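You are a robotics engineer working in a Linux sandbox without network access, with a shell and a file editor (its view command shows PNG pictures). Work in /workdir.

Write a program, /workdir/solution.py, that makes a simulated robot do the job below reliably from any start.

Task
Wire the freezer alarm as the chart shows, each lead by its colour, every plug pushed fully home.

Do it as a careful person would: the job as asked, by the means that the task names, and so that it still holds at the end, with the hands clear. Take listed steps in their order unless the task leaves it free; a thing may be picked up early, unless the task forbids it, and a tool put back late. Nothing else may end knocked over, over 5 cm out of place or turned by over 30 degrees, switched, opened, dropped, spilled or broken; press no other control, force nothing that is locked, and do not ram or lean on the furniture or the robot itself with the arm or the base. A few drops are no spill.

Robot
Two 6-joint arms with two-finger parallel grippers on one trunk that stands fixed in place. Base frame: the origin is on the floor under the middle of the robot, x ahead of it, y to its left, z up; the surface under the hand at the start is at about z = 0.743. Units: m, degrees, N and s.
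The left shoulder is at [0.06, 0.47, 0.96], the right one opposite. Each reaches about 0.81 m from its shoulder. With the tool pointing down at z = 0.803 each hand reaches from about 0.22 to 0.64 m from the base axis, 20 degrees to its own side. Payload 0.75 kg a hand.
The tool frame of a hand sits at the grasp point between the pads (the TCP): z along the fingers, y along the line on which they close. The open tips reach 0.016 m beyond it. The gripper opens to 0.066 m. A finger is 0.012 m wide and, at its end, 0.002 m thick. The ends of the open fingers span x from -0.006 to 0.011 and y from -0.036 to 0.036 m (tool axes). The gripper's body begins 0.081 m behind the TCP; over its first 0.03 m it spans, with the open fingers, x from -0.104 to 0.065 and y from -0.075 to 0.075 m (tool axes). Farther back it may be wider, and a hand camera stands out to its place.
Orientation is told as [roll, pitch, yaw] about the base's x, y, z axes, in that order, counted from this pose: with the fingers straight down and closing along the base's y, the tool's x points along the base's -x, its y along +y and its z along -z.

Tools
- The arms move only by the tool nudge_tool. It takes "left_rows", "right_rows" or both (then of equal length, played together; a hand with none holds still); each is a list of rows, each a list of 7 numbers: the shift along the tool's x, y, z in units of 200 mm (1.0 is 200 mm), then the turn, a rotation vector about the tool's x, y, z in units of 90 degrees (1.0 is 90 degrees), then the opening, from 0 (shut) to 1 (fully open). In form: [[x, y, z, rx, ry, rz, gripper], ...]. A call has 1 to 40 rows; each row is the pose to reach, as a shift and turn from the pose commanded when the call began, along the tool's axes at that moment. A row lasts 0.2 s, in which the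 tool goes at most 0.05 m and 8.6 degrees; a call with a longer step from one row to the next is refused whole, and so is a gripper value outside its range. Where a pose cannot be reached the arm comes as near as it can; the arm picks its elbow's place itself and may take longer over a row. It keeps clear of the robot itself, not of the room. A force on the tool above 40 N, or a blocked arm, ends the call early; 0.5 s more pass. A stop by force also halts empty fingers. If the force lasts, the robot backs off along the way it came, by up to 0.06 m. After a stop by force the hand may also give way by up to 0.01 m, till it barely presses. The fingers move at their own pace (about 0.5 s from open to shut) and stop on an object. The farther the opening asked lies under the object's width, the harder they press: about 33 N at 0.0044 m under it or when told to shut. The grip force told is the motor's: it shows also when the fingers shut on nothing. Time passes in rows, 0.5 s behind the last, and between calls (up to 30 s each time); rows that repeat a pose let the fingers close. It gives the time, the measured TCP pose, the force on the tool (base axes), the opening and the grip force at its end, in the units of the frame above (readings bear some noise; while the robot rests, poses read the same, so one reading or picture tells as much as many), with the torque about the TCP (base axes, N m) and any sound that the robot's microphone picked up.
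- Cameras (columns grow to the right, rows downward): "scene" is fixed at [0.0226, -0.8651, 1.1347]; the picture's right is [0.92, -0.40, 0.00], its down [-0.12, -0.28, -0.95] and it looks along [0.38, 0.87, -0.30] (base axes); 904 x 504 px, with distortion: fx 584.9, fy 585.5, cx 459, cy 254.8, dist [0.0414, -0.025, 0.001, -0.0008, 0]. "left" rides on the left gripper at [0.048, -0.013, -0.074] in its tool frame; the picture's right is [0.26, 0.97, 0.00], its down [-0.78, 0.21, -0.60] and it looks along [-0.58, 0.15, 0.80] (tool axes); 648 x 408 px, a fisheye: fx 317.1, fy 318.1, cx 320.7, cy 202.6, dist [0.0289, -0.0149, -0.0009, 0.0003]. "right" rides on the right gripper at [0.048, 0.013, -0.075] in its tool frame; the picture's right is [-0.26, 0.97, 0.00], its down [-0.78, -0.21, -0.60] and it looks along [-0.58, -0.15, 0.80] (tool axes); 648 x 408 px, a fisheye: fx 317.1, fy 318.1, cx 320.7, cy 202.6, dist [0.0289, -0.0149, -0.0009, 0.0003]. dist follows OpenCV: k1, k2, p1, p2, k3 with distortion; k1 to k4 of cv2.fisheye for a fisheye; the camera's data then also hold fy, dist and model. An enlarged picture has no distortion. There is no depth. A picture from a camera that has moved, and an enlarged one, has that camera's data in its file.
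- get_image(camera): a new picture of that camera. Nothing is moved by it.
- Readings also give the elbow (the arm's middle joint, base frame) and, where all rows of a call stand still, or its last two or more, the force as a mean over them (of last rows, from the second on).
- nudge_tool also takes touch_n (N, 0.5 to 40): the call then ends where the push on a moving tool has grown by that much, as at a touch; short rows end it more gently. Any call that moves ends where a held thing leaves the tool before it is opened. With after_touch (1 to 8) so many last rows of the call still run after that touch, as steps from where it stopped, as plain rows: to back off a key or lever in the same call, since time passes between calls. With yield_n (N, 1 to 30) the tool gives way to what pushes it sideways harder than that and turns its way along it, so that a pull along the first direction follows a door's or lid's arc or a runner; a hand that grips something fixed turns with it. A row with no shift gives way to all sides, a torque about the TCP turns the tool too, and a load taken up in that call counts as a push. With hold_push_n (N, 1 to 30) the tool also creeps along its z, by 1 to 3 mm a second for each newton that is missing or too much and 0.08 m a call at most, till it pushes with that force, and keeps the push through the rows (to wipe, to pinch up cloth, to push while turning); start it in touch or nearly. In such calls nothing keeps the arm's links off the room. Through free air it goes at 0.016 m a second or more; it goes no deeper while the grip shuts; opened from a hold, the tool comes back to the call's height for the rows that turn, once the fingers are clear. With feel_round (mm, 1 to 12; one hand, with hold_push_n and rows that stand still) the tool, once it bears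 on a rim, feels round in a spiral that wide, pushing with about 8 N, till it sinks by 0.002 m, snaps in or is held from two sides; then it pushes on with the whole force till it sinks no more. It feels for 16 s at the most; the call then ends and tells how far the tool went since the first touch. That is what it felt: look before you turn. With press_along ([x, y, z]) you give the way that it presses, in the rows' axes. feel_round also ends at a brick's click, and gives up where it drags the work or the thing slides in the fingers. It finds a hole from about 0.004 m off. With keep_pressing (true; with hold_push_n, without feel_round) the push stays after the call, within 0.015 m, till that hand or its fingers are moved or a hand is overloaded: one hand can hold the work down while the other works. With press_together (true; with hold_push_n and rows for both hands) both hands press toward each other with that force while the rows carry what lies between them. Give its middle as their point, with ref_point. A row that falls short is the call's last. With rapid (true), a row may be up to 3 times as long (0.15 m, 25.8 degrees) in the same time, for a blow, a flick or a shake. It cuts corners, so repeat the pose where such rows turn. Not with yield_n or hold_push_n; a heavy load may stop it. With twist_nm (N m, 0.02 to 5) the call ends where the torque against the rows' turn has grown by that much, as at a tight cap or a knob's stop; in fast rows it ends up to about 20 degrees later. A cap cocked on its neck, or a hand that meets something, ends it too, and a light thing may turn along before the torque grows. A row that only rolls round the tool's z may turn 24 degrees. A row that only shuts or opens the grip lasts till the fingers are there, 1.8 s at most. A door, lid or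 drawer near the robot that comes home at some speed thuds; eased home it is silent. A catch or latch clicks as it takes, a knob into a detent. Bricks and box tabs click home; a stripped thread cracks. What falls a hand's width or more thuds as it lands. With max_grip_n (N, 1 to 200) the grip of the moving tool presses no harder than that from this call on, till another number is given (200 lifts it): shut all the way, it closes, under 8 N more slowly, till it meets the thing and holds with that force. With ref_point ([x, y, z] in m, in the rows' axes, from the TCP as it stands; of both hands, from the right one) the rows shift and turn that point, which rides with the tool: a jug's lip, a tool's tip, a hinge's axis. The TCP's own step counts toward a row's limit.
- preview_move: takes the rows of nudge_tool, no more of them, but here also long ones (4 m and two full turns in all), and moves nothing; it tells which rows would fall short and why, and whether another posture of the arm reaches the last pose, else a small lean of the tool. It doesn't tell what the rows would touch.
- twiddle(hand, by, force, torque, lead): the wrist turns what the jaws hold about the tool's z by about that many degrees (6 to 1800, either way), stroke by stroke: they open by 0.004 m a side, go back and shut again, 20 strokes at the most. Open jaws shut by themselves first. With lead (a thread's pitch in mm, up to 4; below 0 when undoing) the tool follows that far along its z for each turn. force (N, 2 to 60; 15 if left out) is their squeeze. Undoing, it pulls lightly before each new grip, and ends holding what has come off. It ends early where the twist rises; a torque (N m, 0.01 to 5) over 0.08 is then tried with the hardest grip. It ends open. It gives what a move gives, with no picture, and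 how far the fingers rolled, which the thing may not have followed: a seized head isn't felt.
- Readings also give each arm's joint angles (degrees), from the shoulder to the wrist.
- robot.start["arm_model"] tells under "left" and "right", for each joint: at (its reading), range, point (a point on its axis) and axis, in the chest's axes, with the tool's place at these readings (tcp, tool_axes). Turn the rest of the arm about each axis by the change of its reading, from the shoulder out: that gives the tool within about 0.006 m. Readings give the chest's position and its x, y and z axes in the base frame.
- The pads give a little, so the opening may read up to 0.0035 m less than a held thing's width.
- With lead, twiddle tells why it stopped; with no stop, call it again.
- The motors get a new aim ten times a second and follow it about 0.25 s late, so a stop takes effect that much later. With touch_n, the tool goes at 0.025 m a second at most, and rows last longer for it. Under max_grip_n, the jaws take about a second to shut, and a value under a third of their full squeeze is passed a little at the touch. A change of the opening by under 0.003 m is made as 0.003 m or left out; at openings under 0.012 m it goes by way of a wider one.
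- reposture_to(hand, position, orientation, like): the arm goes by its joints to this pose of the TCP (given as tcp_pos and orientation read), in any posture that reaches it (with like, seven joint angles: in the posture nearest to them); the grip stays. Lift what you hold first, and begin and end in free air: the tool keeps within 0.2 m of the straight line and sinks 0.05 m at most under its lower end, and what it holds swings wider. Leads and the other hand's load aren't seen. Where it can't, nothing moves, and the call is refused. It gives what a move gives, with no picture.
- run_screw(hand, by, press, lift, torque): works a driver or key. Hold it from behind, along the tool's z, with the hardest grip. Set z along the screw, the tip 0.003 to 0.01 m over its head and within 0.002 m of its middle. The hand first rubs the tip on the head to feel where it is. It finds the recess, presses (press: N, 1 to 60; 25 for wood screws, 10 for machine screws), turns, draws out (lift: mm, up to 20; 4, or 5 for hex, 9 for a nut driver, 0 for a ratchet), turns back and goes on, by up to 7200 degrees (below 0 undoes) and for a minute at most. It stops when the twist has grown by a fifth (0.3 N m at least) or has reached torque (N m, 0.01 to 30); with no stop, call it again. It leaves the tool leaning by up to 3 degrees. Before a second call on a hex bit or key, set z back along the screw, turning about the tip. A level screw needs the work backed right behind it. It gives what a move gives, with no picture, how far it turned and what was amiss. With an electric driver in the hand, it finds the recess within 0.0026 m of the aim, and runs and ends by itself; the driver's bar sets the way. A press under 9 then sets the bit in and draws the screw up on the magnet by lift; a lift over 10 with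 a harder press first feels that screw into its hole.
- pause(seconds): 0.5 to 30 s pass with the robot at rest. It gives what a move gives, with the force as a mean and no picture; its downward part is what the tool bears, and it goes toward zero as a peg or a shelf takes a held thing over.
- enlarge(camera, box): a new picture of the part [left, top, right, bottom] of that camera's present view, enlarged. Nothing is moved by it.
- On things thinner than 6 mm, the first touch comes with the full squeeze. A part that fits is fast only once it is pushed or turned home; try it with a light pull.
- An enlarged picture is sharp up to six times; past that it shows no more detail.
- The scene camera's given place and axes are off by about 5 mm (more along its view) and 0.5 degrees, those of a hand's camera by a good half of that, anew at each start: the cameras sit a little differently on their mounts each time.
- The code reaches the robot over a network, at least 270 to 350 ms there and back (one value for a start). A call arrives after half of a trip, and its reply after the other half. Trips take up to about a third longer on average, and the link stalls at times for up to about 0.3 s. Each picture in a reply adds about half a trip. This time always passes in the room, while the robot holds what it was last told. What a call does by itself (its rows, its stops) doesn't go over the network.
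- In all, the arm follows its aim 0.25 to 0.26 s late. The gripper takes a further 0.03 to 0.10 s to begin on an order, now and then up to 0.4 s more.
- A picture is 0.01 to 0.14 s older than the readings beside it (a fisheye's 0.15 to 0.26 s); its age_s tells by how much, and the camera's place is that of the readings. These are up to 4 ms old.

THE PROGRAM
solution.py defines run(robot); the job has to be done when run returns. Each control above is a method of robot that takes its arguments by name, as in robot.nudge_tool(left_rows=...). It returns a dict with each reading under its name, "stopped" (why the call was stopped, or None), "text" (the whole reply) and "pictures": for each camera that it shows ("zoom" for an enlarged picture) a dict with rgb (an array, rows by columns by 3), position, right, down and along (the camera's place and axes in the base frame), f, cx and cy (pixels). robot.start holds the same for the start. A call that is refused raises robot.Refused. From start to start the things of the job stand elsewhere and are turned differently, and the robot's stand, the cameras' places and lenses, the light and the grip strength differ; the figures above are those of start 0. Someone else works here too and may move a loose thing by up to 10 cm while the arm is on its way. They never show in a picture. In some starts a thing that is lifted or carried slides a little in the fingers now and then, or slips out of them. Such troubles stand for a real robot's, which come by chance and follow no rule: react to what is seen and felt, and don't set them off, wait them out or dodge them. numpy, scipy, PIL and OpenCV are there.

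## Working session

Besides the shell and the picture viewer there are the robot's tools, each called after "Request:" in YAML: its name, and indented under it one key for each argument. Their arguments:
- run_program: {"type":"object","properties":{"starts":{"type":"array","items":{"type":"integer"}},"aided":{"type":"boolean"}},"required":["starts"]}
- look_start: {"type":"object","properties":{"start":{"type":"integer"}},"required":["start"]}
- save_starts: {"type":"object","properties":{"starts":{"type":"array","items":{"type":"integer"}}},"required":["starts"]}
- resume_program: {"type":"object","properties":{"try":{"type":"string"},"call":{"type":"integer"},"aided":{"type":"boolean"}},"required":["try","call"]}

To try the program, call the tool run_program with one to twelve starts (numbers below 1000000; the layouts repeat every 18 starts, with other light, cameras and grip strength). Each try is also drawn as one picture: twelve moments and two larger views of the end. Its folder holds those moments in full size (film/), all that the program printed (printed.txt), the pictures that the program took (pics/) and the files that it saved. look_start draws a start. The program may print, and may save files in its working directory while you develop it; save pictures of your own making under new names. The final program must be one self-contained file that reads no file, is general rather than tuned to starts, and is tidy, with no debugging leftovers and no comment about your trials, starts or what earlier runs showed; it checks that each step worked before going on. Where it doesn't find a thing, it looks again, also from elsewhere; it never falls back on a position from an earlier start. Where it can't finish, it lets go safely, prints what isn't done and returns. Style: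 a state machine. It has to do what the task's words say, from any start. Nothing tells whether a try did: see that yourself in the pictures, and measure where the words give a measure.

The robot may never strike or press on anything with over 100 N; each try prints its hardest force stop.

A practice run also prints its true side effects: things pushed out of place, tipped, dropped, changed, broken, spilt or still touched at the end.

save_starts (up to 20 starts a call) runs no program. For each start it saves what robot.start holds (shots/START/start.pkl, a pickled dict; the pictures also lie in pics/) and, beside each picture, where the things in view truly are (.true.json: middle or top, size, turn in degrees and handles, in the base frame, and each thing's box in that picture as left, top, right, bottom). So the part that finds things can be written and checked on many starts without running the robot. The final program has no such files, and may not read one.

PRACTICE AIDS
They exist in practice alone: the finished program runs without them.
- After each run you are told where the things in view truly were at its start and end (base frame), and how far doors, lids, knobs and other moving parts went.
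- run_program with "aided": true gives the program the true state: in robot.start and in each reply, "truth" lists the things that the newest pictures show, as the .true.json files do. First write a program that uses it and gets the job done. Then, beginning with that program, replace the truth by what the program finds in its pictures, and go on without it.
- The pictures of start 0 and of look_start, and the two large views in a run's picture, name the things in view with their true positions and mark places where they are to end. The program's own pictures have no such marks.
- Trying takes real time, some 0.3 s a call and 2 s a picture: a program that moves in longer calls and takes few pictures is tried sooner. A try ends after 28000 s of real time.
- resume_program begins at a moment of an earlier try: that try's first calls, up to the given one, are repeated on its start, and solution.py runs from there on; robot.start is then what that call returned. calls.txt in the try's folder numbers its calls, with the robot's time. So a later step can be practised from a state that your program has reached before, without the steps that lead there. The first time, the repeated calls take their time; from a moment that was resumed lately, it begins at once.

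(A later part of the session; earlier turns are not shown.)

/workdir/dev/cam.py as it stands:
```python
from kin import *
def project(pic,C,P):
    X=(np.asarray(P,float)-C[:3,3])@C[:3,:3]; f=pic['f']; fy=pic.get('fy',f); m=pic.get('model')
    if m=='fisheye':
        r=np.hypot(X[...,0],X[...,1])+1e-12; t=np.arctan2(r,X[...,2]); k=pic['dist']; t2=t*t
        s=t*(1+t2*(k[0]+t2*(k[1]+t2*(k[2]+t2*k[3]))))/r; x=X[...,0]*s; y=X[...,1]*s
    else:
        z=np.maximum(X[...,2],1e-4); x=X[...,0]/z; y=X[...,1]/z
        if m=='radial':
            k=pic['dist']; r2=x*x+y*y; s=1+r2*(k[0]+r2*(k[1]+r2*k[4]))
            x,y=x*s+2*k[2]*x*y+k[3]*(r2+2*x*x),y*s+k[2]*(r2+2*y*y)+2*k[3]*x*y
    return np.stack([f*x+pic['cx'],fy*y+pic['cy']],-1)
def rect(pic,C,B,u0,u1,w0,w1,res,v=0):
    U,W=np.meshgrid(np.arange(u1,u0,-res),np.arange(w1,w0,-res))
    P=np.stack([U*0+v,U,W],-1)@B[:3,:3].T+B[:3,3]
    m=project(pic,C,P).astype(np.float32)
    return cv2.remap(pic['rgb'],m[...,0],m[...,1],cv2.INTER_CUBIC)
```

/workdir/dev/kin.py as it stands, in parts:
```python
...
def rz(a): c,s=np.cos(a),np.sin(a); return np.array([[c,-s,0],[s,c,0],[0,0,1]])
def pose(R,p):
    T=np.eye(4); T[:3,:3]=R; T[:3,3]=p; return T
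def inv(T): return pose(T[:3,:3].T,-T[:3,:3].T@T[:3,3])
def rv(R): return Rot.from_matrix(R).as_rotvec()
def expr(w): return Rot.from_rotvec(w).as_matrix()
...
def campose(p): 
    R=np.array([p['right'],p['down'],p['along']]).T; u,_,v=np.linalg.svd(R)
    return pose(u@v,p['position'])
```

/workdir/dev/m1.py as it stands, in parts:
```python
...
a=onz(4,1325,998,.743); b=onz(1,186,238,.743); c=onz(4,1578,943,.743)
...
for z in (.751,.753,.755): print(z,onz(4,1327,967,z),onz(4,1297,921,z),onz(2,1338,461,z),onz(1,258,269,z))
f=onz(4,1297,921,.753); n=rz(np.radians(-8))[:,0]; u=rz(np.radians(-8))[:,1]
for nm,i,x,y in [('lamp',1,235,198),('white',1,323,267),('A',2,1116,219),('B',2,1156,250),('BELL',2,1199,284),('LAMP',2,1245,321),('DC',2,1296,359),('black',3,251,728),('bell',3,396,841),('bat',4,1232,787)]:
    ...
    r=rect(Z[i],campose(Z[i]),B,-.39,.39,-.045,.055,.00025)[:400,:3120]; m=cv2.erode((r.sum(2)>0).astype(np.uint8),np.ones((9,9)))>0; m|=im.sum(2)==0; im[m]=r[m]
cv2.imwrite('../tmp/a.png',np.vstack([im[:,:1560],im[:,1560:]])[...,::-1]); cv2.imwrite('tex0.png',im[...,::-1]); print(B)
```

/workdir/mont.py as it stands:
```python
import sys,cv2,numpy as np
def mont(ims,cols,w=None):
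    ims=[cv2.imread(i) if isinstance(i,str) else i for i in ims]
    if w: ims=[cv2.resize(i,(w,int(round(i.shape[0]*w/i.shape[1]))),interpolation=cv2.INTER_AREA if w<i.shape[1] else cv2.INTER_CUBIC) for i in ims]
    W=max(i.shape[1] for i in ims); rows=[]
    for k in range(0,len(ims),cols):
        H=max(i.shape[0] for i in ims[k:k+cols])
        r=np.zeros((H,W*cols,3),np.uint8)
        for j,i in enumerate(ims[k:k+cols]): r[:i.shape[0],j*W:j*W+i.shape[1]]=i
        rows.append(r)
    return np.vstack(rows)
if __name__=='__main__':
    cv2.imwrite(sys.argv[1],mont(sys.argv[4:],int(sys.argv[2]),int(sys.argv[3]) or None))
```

View /workdir/tmp/a.png

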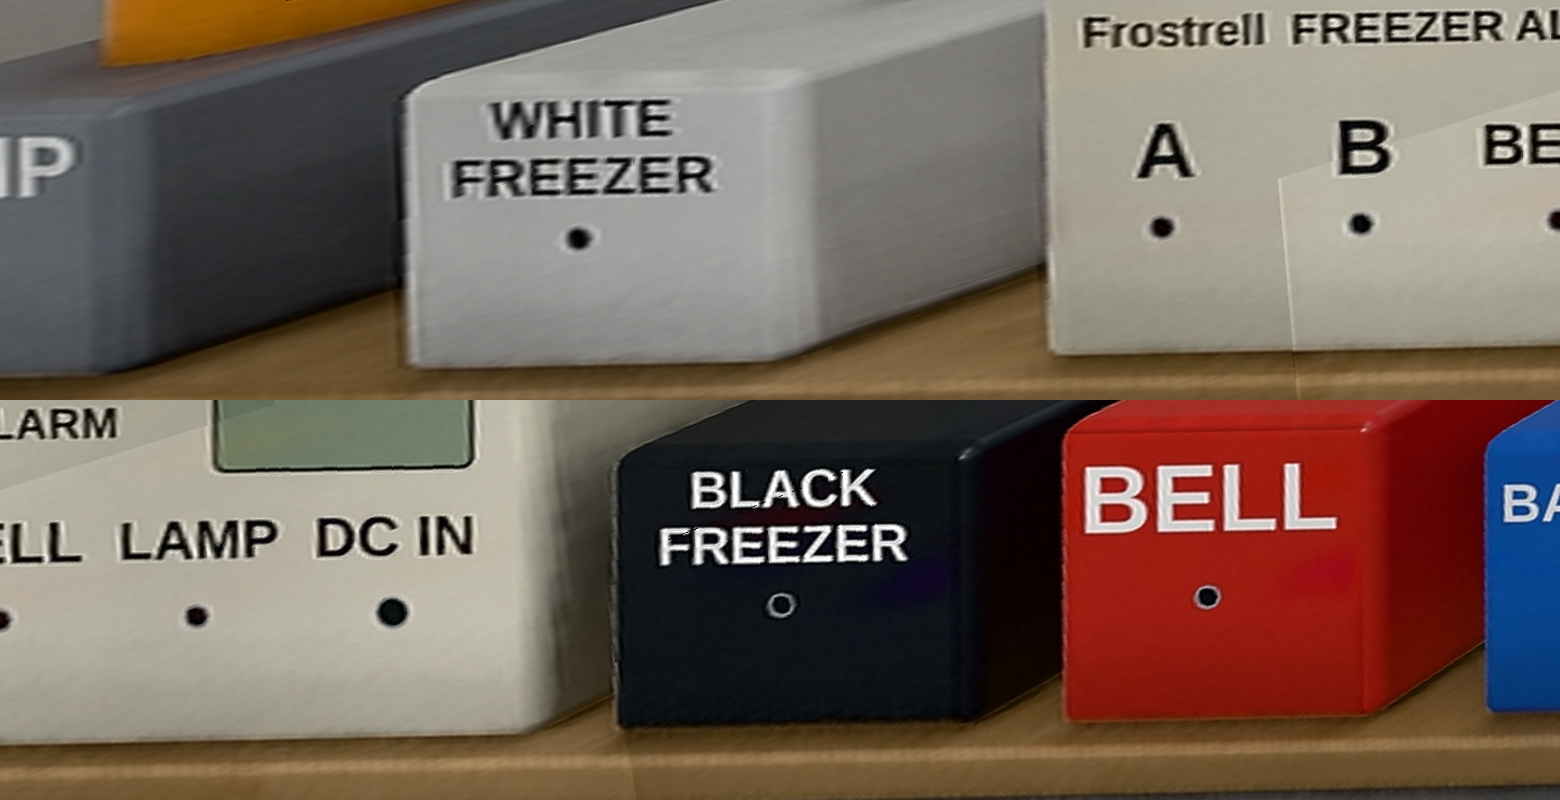

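```bash
cd /workdir/dev; sed -i 's/np.radians(-8)/np.radians(-6.6)/g' m1.py; python3 m1.py | tail -15; cat > m2.py <<'EOF'
from cam import *
import sys; sys.path.append('..')
from mont import mont
from scipy.optimize import least_squares
np.set_printoptions(precision=4,suppress=True,linewidth=160)
L=pickle.load(open('../runs/003_start0/log.pkl','rb'))
tex=cv2.imread('tex0.png')[...,::-1]; res=.00025
B=pose(rz(np.radians(-7.5)),[0.548,-0.04,0.783])
def gray(a): return cv2.GaussianBlur(np.ascontiguousarray(a.min(2)),(0,0),1.0)
sift=cv2.SIFT_create(contrastThreshold=0.02); k0,d0=sift.detectAndCompute(gray(tex),None)
def P3(xy): xy=np.array(xy); return np.c_[xy[:,0]*0,.39-xy[:,0]*res,.055-xy[:,1]*res]
p0=np.array([k.pt for k in k0])
poses={}
for i,e in enumerate(L):
    if e[0]!='zoom': continue
    p=e[3]['pictures']['zoom']; C=inv(B)@campose(p)
    if e[1]=='scene': C=inv(pose(rz(np.radians(-6.6)),[0.5431,-0.03,0.783]))@campose(p)
    r=rect(p,C,np.eye(4),-.39,.39,-.065,.075,res)
    k,d=sift.detectAndCompute(gray(r),None); pk=np.array([a.pt for a in k])-[0,80]
    D=((d**2).sum(1)[:,None]+(d0**2).sum(1)[None]-2*d@d0.T); D[np.linalg.norm(pk[:,None]-p0[None],axis=2)>160]=1e9
    j=D.argmin(1); ok=(D.min(1)<250**2)
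    X=P3(p0[j[ok]]); uv=project(p,C,P3(pk[ok]))
    K=np.array([[p['f'],0,p['cx']],[0,p['f'],p['cy']],[0,0,1]])
    if len(X)<8: print(i,'few'); continue
    H,inl=cv2.findHomography(X[:,1:]*1000,uv,cv2.RANSAC,1.5); inl=inl[:,0]>0
    s=least_squares(lambda x:np.r_[(project(p,C@pose(expr(x[:3]),x[3:]),X[inl])-uv[inl]).ravel(),x[:3]*10,x[3:]*50],np.zeros(6))
    C2=C@pose(expr(s.x[:3]),s.x[3:]); 
    if inl.sum()>=10: poses[i]=C2
    if i<75: print(i,e[1],inl.sum(),np.degrees(rv(C2[:3,:3]@C[:3,:3].T)),(C2[:3,3]-C[:3,3])*1000)
pickle.dump(poses,open('poses0.pkl','wb'))
EOF
python3 m2.py
```

```text
0.755 [ 0.4828 -0.4652  0.755 ] [ 0.4932 -0.4416  0.755 ] [ 0.5303 -0.1455  0.755 ] [0.5792 0.2991 0.755 ]
lamp [0.5864 0.3449 0.783 ] 0.4099921540390683
white [0.5701 0.204  0.7828] 0.2682107940014486
A [0.5551 0.0737 0.7823] 0.13696712400192873
B [0.5498 0.028  0.7824] 0.09100545716373376
BELL [ 0.5445 -0.0175  0.7821] 0.04523099770969476
LAMP [ 0.5393 -0.0624  0.7817] -3.12556757811672e-05
DC [ 0.534  -0.1082  0.7824] -0.04608232332077855
black [ 0.5235 -0.1986  0.7817] -0.13712997594483425
bell [ 0.5119 -0.2994  0.7818] -0.23855337360645731
bat [ 0.5003 -0.3995  0.7817] -0.33937467233249813
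[[ 0.9934  0.1149  0.      0.5445]
 [-0.1149  0.9934  0.     -0.0175]
 [ 0.      0.      1.      0.7821]
 [ 0.      0.      0.      1.    ]]
1 scene 456 [0.0172 0.1399 0.017 ] [  1.3974 -12.2143   1.3728]
2 scene 739 [ 0.0003  0.0264 -0.0126] [ -0.1486 -12.7695   1.1426]
3 scene 372 [ 0.0169  0.0748 -0.0063] [  0.4036 -12.6475   1.2234]
4 scene 243 [ 0.0066 -0.033  -0.0233] [ -0.561  -12.7177   0.6835]
8 right 196 [-2.1008 -1.2523  1.9671] [  4.6175 -24.0925  -0.9767]
11 right 133 [-2.1514 -0.7777  2.2692] [  2.9022 -26.8272  -1.7373]
14 right 41 [-1.7255  4.3679  3.7314] [ 10.2308 -32.2809   7.0726]
17 right 39 [-1.4369  1.8632  2.6999] [  7.1391 -28.8874   2.4818]
20 right 50 [-2.4165 -1.3437  2.4729] [  4.0152 -27.7821  -4.2303]
23 right 105 [-2.5233 -0.5956  2.0427] [  6.1581 -25.7397  -1.5428]
26 right 132 [-1.5405  0.0318  2.4029] [  5.9763 -27.3231   0.5238]
29 right 71 [-2.5803 -2.0257  1.8971] [  5.6999 -25.2432  -3.9787]
32 right 193 [-2.5697 -2.0628  1.2697] [  6.2203 -21.3469  -5.0738]
35 right 203 [-1.869  -0.8559  2.563 ] [  9.5742 -26.9125  -1.3046]
39 left 55 [ 3.9047 -1.4654  0.5666] [  6.614  -25.4173   0.6062]
42 left 13 [ 4.4386 -1.5808 -0.4072] [  0.5    -26.3608  -1.1783]
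45 left 14 [ 6.4825 -1.4211  1.685 ] [  3.8632 -25.2805   4.8255]
48 left 68 [ 2.0367 -3.3572 -1.5646] [  0.5119 -22.3059  -5.8945]
51 few
54 left 81 [ 1.7945 -4.031  -0.5996] [ -0.8838 -26.1752  -7.3506]
57 left 203 [ 1.3244 -3.4518 -0.7437] [ -1.8536 -24.8262  -5.7094]
60 left 181 [ 2.8509 -2.4108 -0.3045] [  1.8358 -18.6226  -3.2677]
63 left 123 [ 2.425  -3.2638 -0.0377] [  0.9972 -22.3921  -2.9343]
67 right 111 [-2.8048 -1.8467  1.0037] [  6.6311 -22.4839  -3.887 ]
69 right 122 [-2.762  -2.0044  0.9194] [  6.7027 -22.1073  -4.1034]
71 right 96 [-2.863  -1.7098  0.9372] [  7.0783 -22.6411  -3.2975]
73 right 103 [-2.7933 -1.9874  1.1101] [  6.6585 -22.8569  -4.0586]
```

```bash
cd /workdir/dev; cat > m3.py <<'EOF'
from cam import *
from scipy.optimize import least_squares
from scipy.sparse import lil_matrix
np.set_printoptions(precision=3,suppress=True,linewidth=160)
L=pickle.load(open('../runs/003_start0/log.pkl','rb'))
poses=pickle.load(open('poses0.pkl','rb'))
tex=cv2.imread('tex0.png')[...,::-1].astype(np.float32); res=.00025
ids=[i for i in poses if i<66 or i%10==7]
pics={i:L[i][3]['pictures']['zoom'] for i in poses}
def gray(a): return np.ascontiguousarray(a.astype(np.float32)@np.float32([.3,.59,.11]))
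def P3(xy): xy=np.array(xy); return np.c_[xy[:,0]*0,.39-xy[:,0]*res,.055-xy[:,1]*res]
faces=[(.340,.389,.028),(.193,.253,.032),(-.112,.112,.052),(-.213,-.152,.032),(-.314,-.255,.032),(-.389,-.35,.028)]
mask=np.zeros(tex.shape[:2],np.uint8)
for k,(a,b,t) in enumerate(faces): mask[int((.055-t)/res):int(.06/res),int((.39-b)/res):int((.39-a)/res)]=k+1
pts=cv2.goodFeaturesToTrack(cv2.GaussianBlur(gray(tex),(0,0),2),400,0.02,16,mask=mask,blockSize=15)[:,0].astype(int)
H=14;S=4
pts=pts[(pts[:,0]>H+S)&(pts[:,1]>H+S)&(pts[:,0]<3120-H-S-1)]
fid=mask[pts[:,1],pts[:,0]]-1
X=P3(pts); print(np.bincount(fid))
g0=cv2.GaussianBlur(gray(tex),(0,0),1.5)
for it in range(2):
    obs=[]
    for n,i in enumerate(ids):
        r=cv2.GaussianBlur(gray(rect(pics[i],poses[i],np.eye(4),-.39,.39,-.045,.055,res)),(0,0),1.5)
        for j,(x,y) in enumerate(pts):
            w=r[y-H-S:y+H+S+1,x-H-S:x+H+S+1]
            if w.min()<=0: continue
            m=cv2.matchTemplate(w,g0[y-H:y+H+1,x-H:x+H+1],cv2.TM_CCOEFF_NORMED); b,a=np.unravel_index(m.argmax(),m.shape)
            if m.max()<0.95 or min(a,b)==0 or max(a,b)==2*S: continue
            dx=.5*(m[b,a-1]-m[b,a+1])/(m[b,a-1]-2*m[b,a]+m[b,a+1]); dy=.5*(m[b-1,a]-m[b+1,a])/(m[b-1,a]-2*m[b,a]+m[b+1,a])
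            obs.append((n,j,*project(pics[i],poses[i],P3([[x+a-S+dx,y+b-S+dy]]))[0]))
    obs=np.array(obs); on=obs[:,0].astype(int); oj=obs[:,1].astype(int); print(np.bincount(on))
    N=len(ids); Cs=inv(pose(rz(np.radians(-6.6)),[0.5445,-0.0175,0.7821]))@campose(pics[1])
    def points(x):
        # texture came through the scene camera: plane tilt (2) and per-face offsets (6)
        n=np.array([1,x[0],x[1]]); d=X-Cs[:3,3]; off=x[2:8][fid]
        return Cs[:3,3]+d*((off-n@Cs[:3,3])/(d@n))[:,None]
    def f(x):
        Y=points(x); out=[]
        for n,i in enumerate(ids):
            m=on==n; y=x[8+6*n:14+6*n]
            out.append((project(pics[i],poses[i]@pose(expr(y[:3]),y[3:]),Y[oj[m]])-obs[m,2:]).ravel())
        return np.concatenate(out+[x[8:]*5,[x[4]*1e5],x[2:8]*(1e5 if it else 1)])
    s=least_squares(f,np.zeros(8+6*N),loss='soft_l1',f_scale=0.3,x_scale=0.01,max_nfev=30); x=s.x
    print(np.degrees(x[:2]),x[2:8]*1000,np.sqrt(np.mean(s.fun**2)))
    Y=points(x); newp={i:poses[i]@pose(expr(x[8+6*n:11+6*n]),x[11+6*n:14+6*n]) for n,i in enumerate(ids)}
    if it==0: poses.update(newp)
n=np.array([1,x[0],x[1]]); n/=np.linalg.norm(n); u=np.cross([0,0,1],n); u/=np.linalg.norm(u); F=pose(np.array([n,u,np.cross(n,u)]).T,[0,0,0])
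newp={i:inv(F)@C for i,C in newp.items()}
pickle.dump(newp,open('poses1.pkl','wb'))
EOF
python3 m3.py
```

```text
[15 28 78 35 22 13]
[122 167 112  57  67  53  17  16  29  32  51  31  57  65  14   9  12  20  26  53  46  27  39  39  47  45  41  37  41  45  39  46  38  42]
[0.128 0.15 ] [-0.257  0.153  0.     0.002 -0.061 -0.071] 0.32382723285070897
[122 167 112  57  63  40   7  15  21  31  38  32  58  65   0   0   0   5  23  49  39  19  39  40  47  46  42  38  40  42  40  43  39  42]
[0.122 0.153] [ 0.  0. -0.  0. -0. -0.] 0.33816608338279436
```

```bash
cd /workdir/dev; cat > m4.py <<'EOF'
from cam import *
L=pickle.load(open('../runs/003_start0/log.pkl','rb'))
poses=pickle.load(open('poses1.pkl','rb'))
pics={i:L[i][3]['pictures']['zoom'] for i in poses}
res=.0001
tex=np.zeros((1100,9000,3),np.uint8)
for i,a,b in [(42,.29,.45),(48,.15,.29),(54,.035,.15),(57,-.02,.035),(35,-.13,-.02),(3,-.33,-.13),(4,-.45,-.33)]:
    r=rect(pics[i],poses[i],np.eye(4),-.45,.45,-.045,.065,res)[:1100,:9000]; s=slice(int((.45-b)/res),int((.45-a)/res)); tex[:,s]=r[:,s]
cv2.imwrite('tex1.png',tex[...,::-1])
t=cv2.resize(tex[...,::-1],None,fx=.6,fy=.6,interpolation=cv2.INTER_AREA)
for u in range(-450,451,10):
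    x=int((450-u)*6); cv2.line(t,(x,640),(x,660),(0,255,255)); cv2.putText(t,str(u),(x-15,635),0,.45,(0,255,255))
for w in range(-40,61,10):
    for x in range(0,5400,900): y=int((65-w)*6); cv2.line(t,(x,y),(x+15,y),(0,255,255)); cv2.putText(t,str(w),(x+15,y+4),0,.45,(0,255,255))
cv2.imwrite('../tmp/a.png',np.vstack([t[:,k*1800:k*1800+1800] for k in range(3)]))
EOF
python3 m4.py
```

```text
(no output)
```

View /workdir/tmp/a.png

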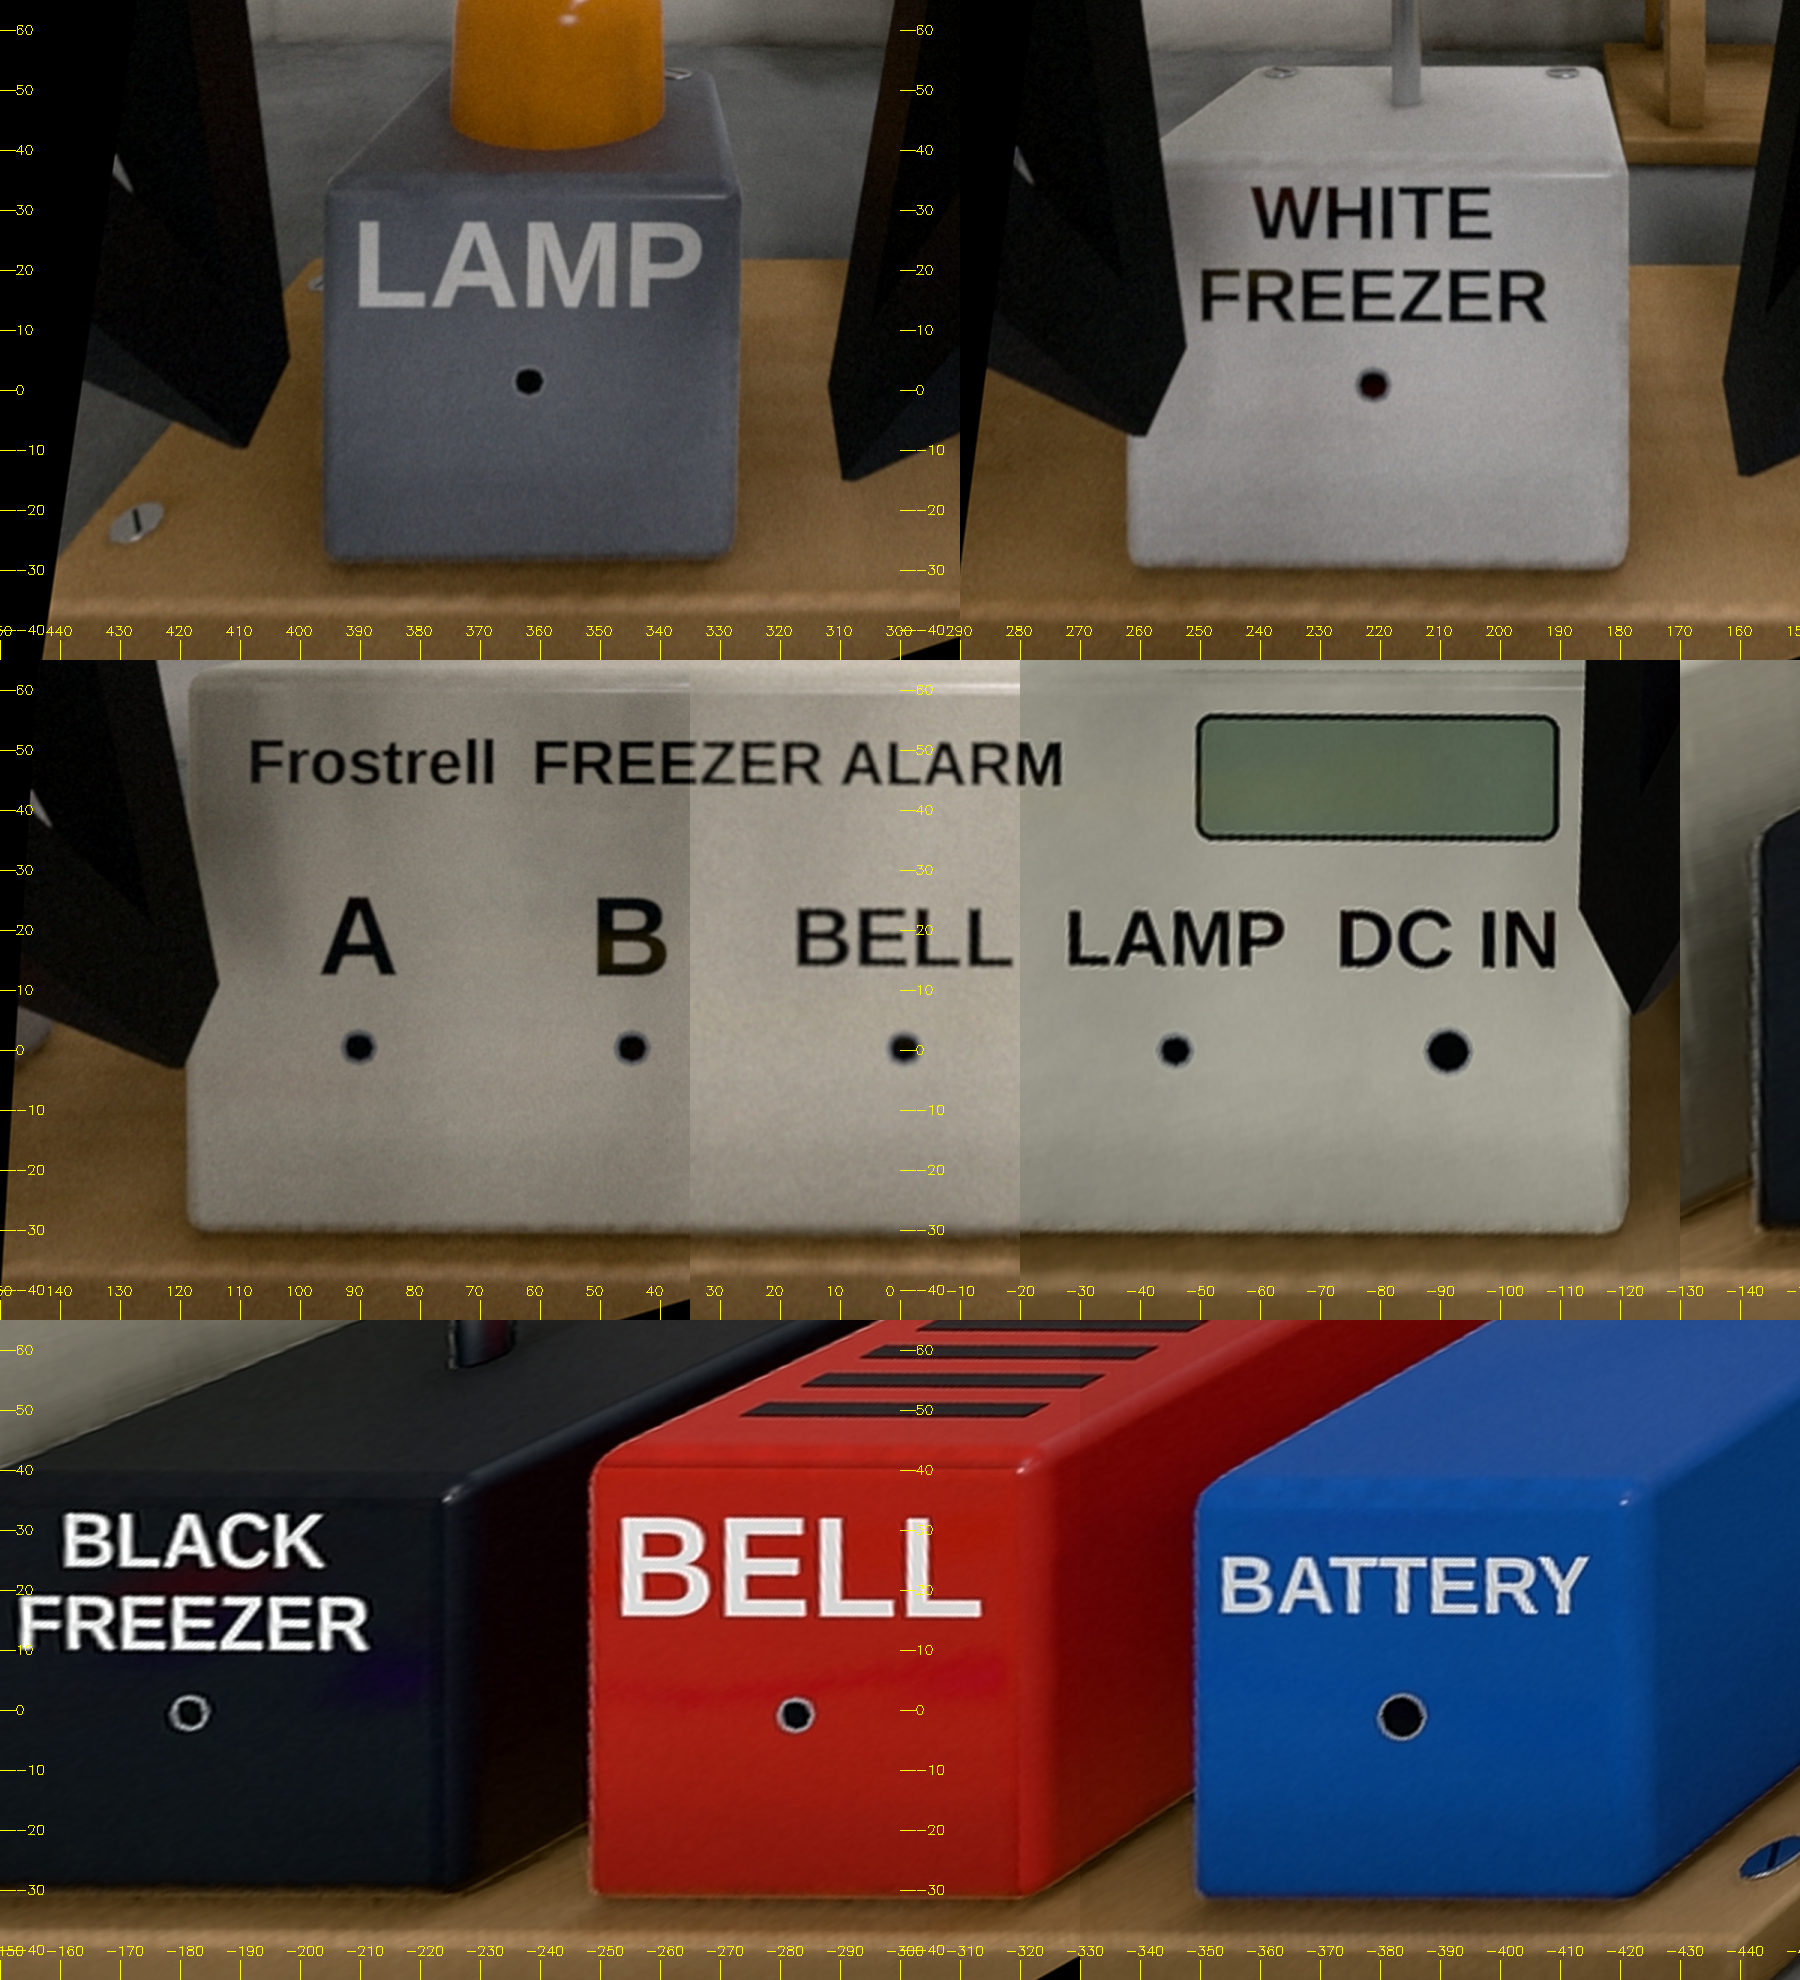

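```bash
cd /workdir/dev; cat > font_src.py <<'EOF'
import numpy as np, cv2, re
G={
'A':(1479,"M1133 0L1008 360H471L346 0H51L565 1409H913L1425 0Z M739 1192L537 582H942Z"),
'B':(1479,"M1386 402Q1386 210 1242 105Q1098 0 842 0H137V1409H782Q1040 1409 1172 1320Q1305 1230 1305 1055Q1305 935 1238 852Q1172 770 1036 741Q1207 721 1296 634Q1386 546 1386 402Z M1008 1015Q1008 1110 948 1150Q887 1190 768 1190H432V841H770Q895 841 952 884Q1008 928 1008 1015Z M1090 425Q1090 623 806 623H432V219H817Q959 219 1024 270Q1090 322 1090 425Z"),
'C':(1479,"M795 212Q1062 212 1166 480L1423 383Q1340 179 1180 80Q1019 -20 795 -20Q455 -20 270 172Q84 365 84 711Q84 1058 263 1244Q442 1430 782 1430Q1030 1430 1186 1330Q1342 1231 1405 1038L1145 967Q1112 1073 1016 1136Q919 1198 788 1198Q588 1198 484 1074Q381 950 381 711Q381 468 488 340Q594 212 795 212Z"),
'D':(1479,"M1393 715Q1393 497 1308 334Q1222 172 1066 86Q909 0 707 0H137V1409H647Q1003 1409 1198 1230Q1393 1050 1393 715Z M1096 715Q1096 942 978 1062Q860 1181 641 1181H432V228H682Q872 228 984 359Q1096 490 1096 715Z"),
'E':(1366,"M137 0V1409H1245V1181H432V827H1184V599H432V228H1286V0Z"),
'F':(1251,"M432 1181V745H1153V517H432V0H137V1409H1176V1181Z"),
'H':(1479,"M1046 0V604H432V0H137V1409H432V848H1046V1409H1341V0Z"),
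'I':(569,"M137 0V1409H432V0Z"),
'K':(1479,"M1112 0L606 647L432 514V0H137V1409H432V770L1067 1409H1411L809 813L1460 0Z"),
'L':(1251,"M137 0V1409H432V228H1188V0Z"),
'M':(1706,"M1307 0V854L1317 1161L958 0H748L387 1161L399 854V0H137V1409H532L854 356L1176 1409H1569V0Z"),
'N':(1479,"M995 0L381 1085L399 831V0H137V1409H474L1097 315L1079 590V1409H1341V0Z"),
'P':(1366,"M1296 963Q1296 827 1234 720Q1172 613 1056 554Q941 496 782 496H432V0H137V1409H770Q1023 1409 1160 1292Q1296 1176 1296 963Z M999 958Q999 1180 737 1180H432V723H745Q867 723 933 784Q999 844 999 958Z"),
'R':(1479,"M1105 0L778 535H432V0H137V1409H841Q1093 1409 1230 1300Q1367 1192 1367 989Q1367 841 1283 734Q1199 626 1056 592L1437 0Z M1070 977Q1070 1180 810 1180H432V764H818Q942 764 1006 820Q1070 876 1070 977Z"),
'T':(1251,"M773 1181V0H478V1181H23V1409H1229V1181Z"),
'W':(1933,"M1567 0H1217L967 1116L707 0H357L2 1409H301L551 279L805 1409H1135L1384 279L1632 1409H1931Z"),
'Y':(1366,"M831 578V0H537V578L35 1409H344L682 813L1024 1409H1333Z"),
'Z':(1251,"M1192 0H61V209L823 1178H137V1409H1151V1204L389 231H1192Z"),
'r':(797,"M143 0V1082H411V851Q457 965 489 1012Q521 1058 565 1080Q609 1103 675 1103Q729 1103 762 1088V853Q694 868 642 868Q537 868 480 783Q424 698 424 531V0Z"),
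'o':(1251,"M1171 542Q1171 279 1025 130Q879 -20 621 -20Q368 -20 224 130Q80 280 80 542Q80 803 224 952Q368 1102 627 1102Q892 1102 1032 958Q1171 813 1171 542Z M877 542Q877 735 814 822Q751 909 631 909Q375 909 375 542Q375 361 438 266Q500 172 618 172Q877 172 877 542Z"),
's':(1139,"M1055 316Q1055 159 926 70Q798 -20 571 -20Q348 -20 230 50Q111 121 72 270L319 307Q340 230 392 198Q443 166 571 166Q689 166 743 196Q797 226 797 290Q797 342 754 372Q710 403 606 424Q368 471 285 512Q202 552 158 616Q115 681 115 775Q115 930 234 1016Q354 1103 573 1103Q766 1103 884 1028Q1001 953 1030 811L781 785Q769 851 722 884Q675 916 573 916Q473 916 423 890Q373 865 373 805Q373 758 412 730Q450 703 541 685Q668 659 766 632Q865 604 924 566Q984 528 1020 468Q1055 409 1055 316Z"),
't':(682,"M420 -18Q296 -18 229 50Q162 117 162 254V892H25V1082H176L264 1336H440V1082H645V892H440V330Q440 251 470 214Q500 176 563 176Q596 176 657 190V16Q553 -18 420 -18Z"),
'e':(1139,"M586 -20Q342 -20 211 124Q80 269 80 546Q80 814 213 958Q346 1102 590 1102Q823 1102 946 948Q1069 793 1069 495V487H375Q375 329 434 248Q492 168 600 168Q749 168 788 297L1053 274Q938 -20 586 -20Z M586 925Q487 925 434 856Q380 787 377 663H797Q789 794 734 860Q679 925 586 925Z"),
'l':(569,"M143 0V1484H424V0Z"),
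' ':(569,"")}
def polys(s):
    out=[]
    for c,a in re.findall(r'([MLHVQZ])([^MLHVQZ]*)',s):
        a=[float(x) for x in a.split()]
        if c=='M': out.append([a])
        elif c=='L': out[-1].append(a)
        elif c=='H': out[-1].append([a[0],out[-1][-1][1]])
        elif c=='V': out[-1].append([out[-1][-1][0],a[0]])
        elif c=='Q':
            p=np.array(out[-1][-1])
            for t in np.arange(1,7)/6: out[-1].append(list((1-t)**2*p+2*t*(1-t)*np.array(a[:2])+t*t*np.array(a[2:])))
    return [np.round(cv2.approxPolyDP(np.float32(p)/14.09,1.3,True)[:,0]).astype(int) for p in out]
print('GLYPHS = {')
for k,(adv,s) in G.items():
    print(f'    "{k}": ({adv/14.09:.1f}, "'+' | '.join(' '.join(f'{x},{y}' for x,y in p) for p in polys(s))+'"),')
print('}')
EOF
python3 font_src.py > font.py; cat >> font.py <<'EOF'
import numpy as np, cv2
KERNING={'AT':-10.8,'RY':-5.4,' A':-8.0}
def word_outlines(text):
    x=0; out=[]
    for i,c in enumerate(text):
        adv,s=GLYPHS[c]
        if s: out.append([np.array([p.split(',') for p in part.split()],float)+[x,0] for part in s.split('|')])
        x+=adv+KERNING.get(text[i:i+2],0)
    return out,x
EOF
cat > m5.py <<'EOF'
from cam import *; from font import *
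from scipy.optimize import least_squares
np.set_printoptions(precision=2,suppress=True,linewidth=160)
L=pickle.load(open('../runs/003_start0/log.pkl','rb'))
poses=pickle.load(open('poses1.pkl','rb'))
pics={i:L[i][3]['pictures']['zoom'] for i in poses}
tex=cv2.imread('tex1.png'); g=tex.astype(np.float32).mean(2)
U=np.array([360,220,90,45,0,-45,-90,-180,-280,-380.]); c=[]
from scipy.ndimage import map_coordinates as mc
gs=cv2.GaussianBlur(g,(0,0),2)
from scipy.optimize import minimize
th=np.arange(48)/48*2*np.pi
for u in U:
    R=32 if u in(-90,-380) else 22
    f=lambda x:-(mc(gs,[x[1]+(x[2]+2)*np.sin(th),x[0]+(x[2]+2)*np.cos(th)],order=1)-mc(gs,[x[1]+(x[2]-2)*np.sin(th),x[0]+(x[2]-2)*np.cos(th)],order=1)).mean()
    x0=np.array([(450-(u*1.0072-.6))*10,650-u*.035-2,R])
    s=minimize(f,x0,method='Nelder-Mead',options={'initial_simplex':np.vstack([x0,x0+2*np.eye(3)])}); c.append(s.x)
c=np.array(c); a=np.polyfit(U,c[:,0],1); b=np.polyfit(U,c[:,1],1); print(a,b,c[:,0]-np.polyval(a,U),c[:,1]-np.polyval(b,U),c[:,2])
def draw(text,uc,w0,h,sx,u1,w1,shape,k=10):
    o,adv=word_outlines(text); im=np.zeros((shape[0]*3,shape[1]*3),np.uint8)
    for gl in o: cv2.fillPoly(im,[np.round(((np.c_[u1-uc+(p[:,0]-adv/2)*h*sx/100,w1-w0-p[:,1]*h/100]*k)*3+1)*16).astype(np.int32) for p in gl],255,cv2.LINE_8,4)
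    return cv2.GaussianBlur(cv2.resize(im.astype(np.float32),None,fx=1/3,fy=1/3,interpolation=cv2.INTER_AREA),(0,0),2)
labels=[('LAMP',360,12.3,14,0),('WHITE',220,24,8.6,1),('FREEZER',220,10.5,8.6,1),('A',90,12,12.8,2),('B',45,12,12.8,3),('BELL',0,13.7,9.3,4),('LAMP',-45,14,9,5),('DC IN',-90,14,9.3,6),('Frostrell',87.7,43.7,7,2),('FREEZER',37.4,43.7,7,3),('ALARM',-8.5,43.7,7,4),('BLACK',-180,24,8.6,7),('FREEZER',-180,10.5,8.6,7),('BELL',-280,16,16.4,8),('BATTERY',-380,17,9.3,9)]
vis=[]
for text,uc,w0,h,j in labels:
    adv=word_outlines(text)[1]*h/100; u1=uc+adv/2+1; w1=w0+h+1.2; shape=(int((h+2.4)*10),int((adv+2)*10))
    uu,ww=np.meshgrid(u1-np.arange(shape[1])/10,w1-np.arange(shape[0])/10)
    X=c[j,0]+a[0]*(uu-U[j])-b[0]*ww; Y=c[j,1]+b[0]*(uu-U[j])+a[0]*ww
    p=mc(gs,[Y,X],order=1); p=(p-p.mean())/p.std()
    def f(x):
        d=draw(text,*x,u1,w1,shape); d=(d-d.mean())/d.std(); return (d*np.sign((d*p).sum())-p).ravel()
    x=np.array([uc,w0,h,1.]); st=np.array([.1,.1,.05,.1/adv*4])
    s=minimize(lambda y:(f(y)**2).mean(),x,method='Nelder-Mead',options={'initial_simplex':np.vstack([x,x+3*np.diag(st)]),'xatol':.003,'fatol':1e-4})
    x=s.x; print(f'("{text}", {x[0]:.2f}, {x[1]:.2f}, {x[2]:.2f}, {word_outlines(text)[1]*x[2]*x[3]/100:.2f}),', round(x[3],3),round(s.fun,3))
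    vis.append(cv2.cvtColor(np.clip(128+60*f(x).reshape(shape),0,255).astype(np.uint8),cv2.COLOR_GRAY2BGR))
import sys; sys.path.append('..')
from mont import mont
cv2.imwrite('../tmp/a.png',cv2.resize(mont(vis,3),None,fx=.5,fy=.5))
EOF
python3 m5.py
```

```text
[ -10.07 4505.92] [ -0.03 648.52] [ 2.06 -1.44 -1.26  0.38  1.02 -0.76  0.92 -2.97 -0.34  2.39] [-0.61  1.03 -0.35 -0.09 -1.45  1.22  0.63 -0.04 -0.01 -0.34] [21.29 21.97 21.7  21.69 21.71 22.56 32.8  21.47 22.   32.36]
("LAMP", 360.01, 12.32, 14.05, 58.72), 1.015 0.066
("WHITE", 220.22, 24.20, 8.65, 40.32), 0.995 0.047
("FREEZER", 220.12, 10.56, 8.66, 58.39), 0.994 0.075
("A", 90.15, 11.95, 12.86, 13.47), 0.997 0.015
("B", 45.24, 12.02, 12.90, 13.69), 1.011 0.022
("BELL", 0.29, 13.53, 9.63, 37.03), 1.013 0.062
("LAMP", -44.95, 14.15, 9.02, 36.90), 0.994 0.027
("DC IN", -89.82, 13.92, 9.36, 37.24), 1.005 0.021
("Frostrell", 88.01, 43.65, 7.10, 41.47), 1.004 0.084
("FREEZER", 37.58, 43.69, 7.12, 48.38), 1.003 0.14
("ALARM", -7.70, 43.68, 6.98, 37.34), 1.02 0.07
("BLACK", -180.44, 24.12, 8.82, 43.85), 0.977 0.028
("FREEZER", -180.48, 10.46, 8.82, 58.53), 0.978 0.028
("BELL", -280.40, 16.35, 16.26, 61.44), 0.995 0.015
("BATTERY", -380.26, 17.18, 9.21, 61.61), 0.998 0.018
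```

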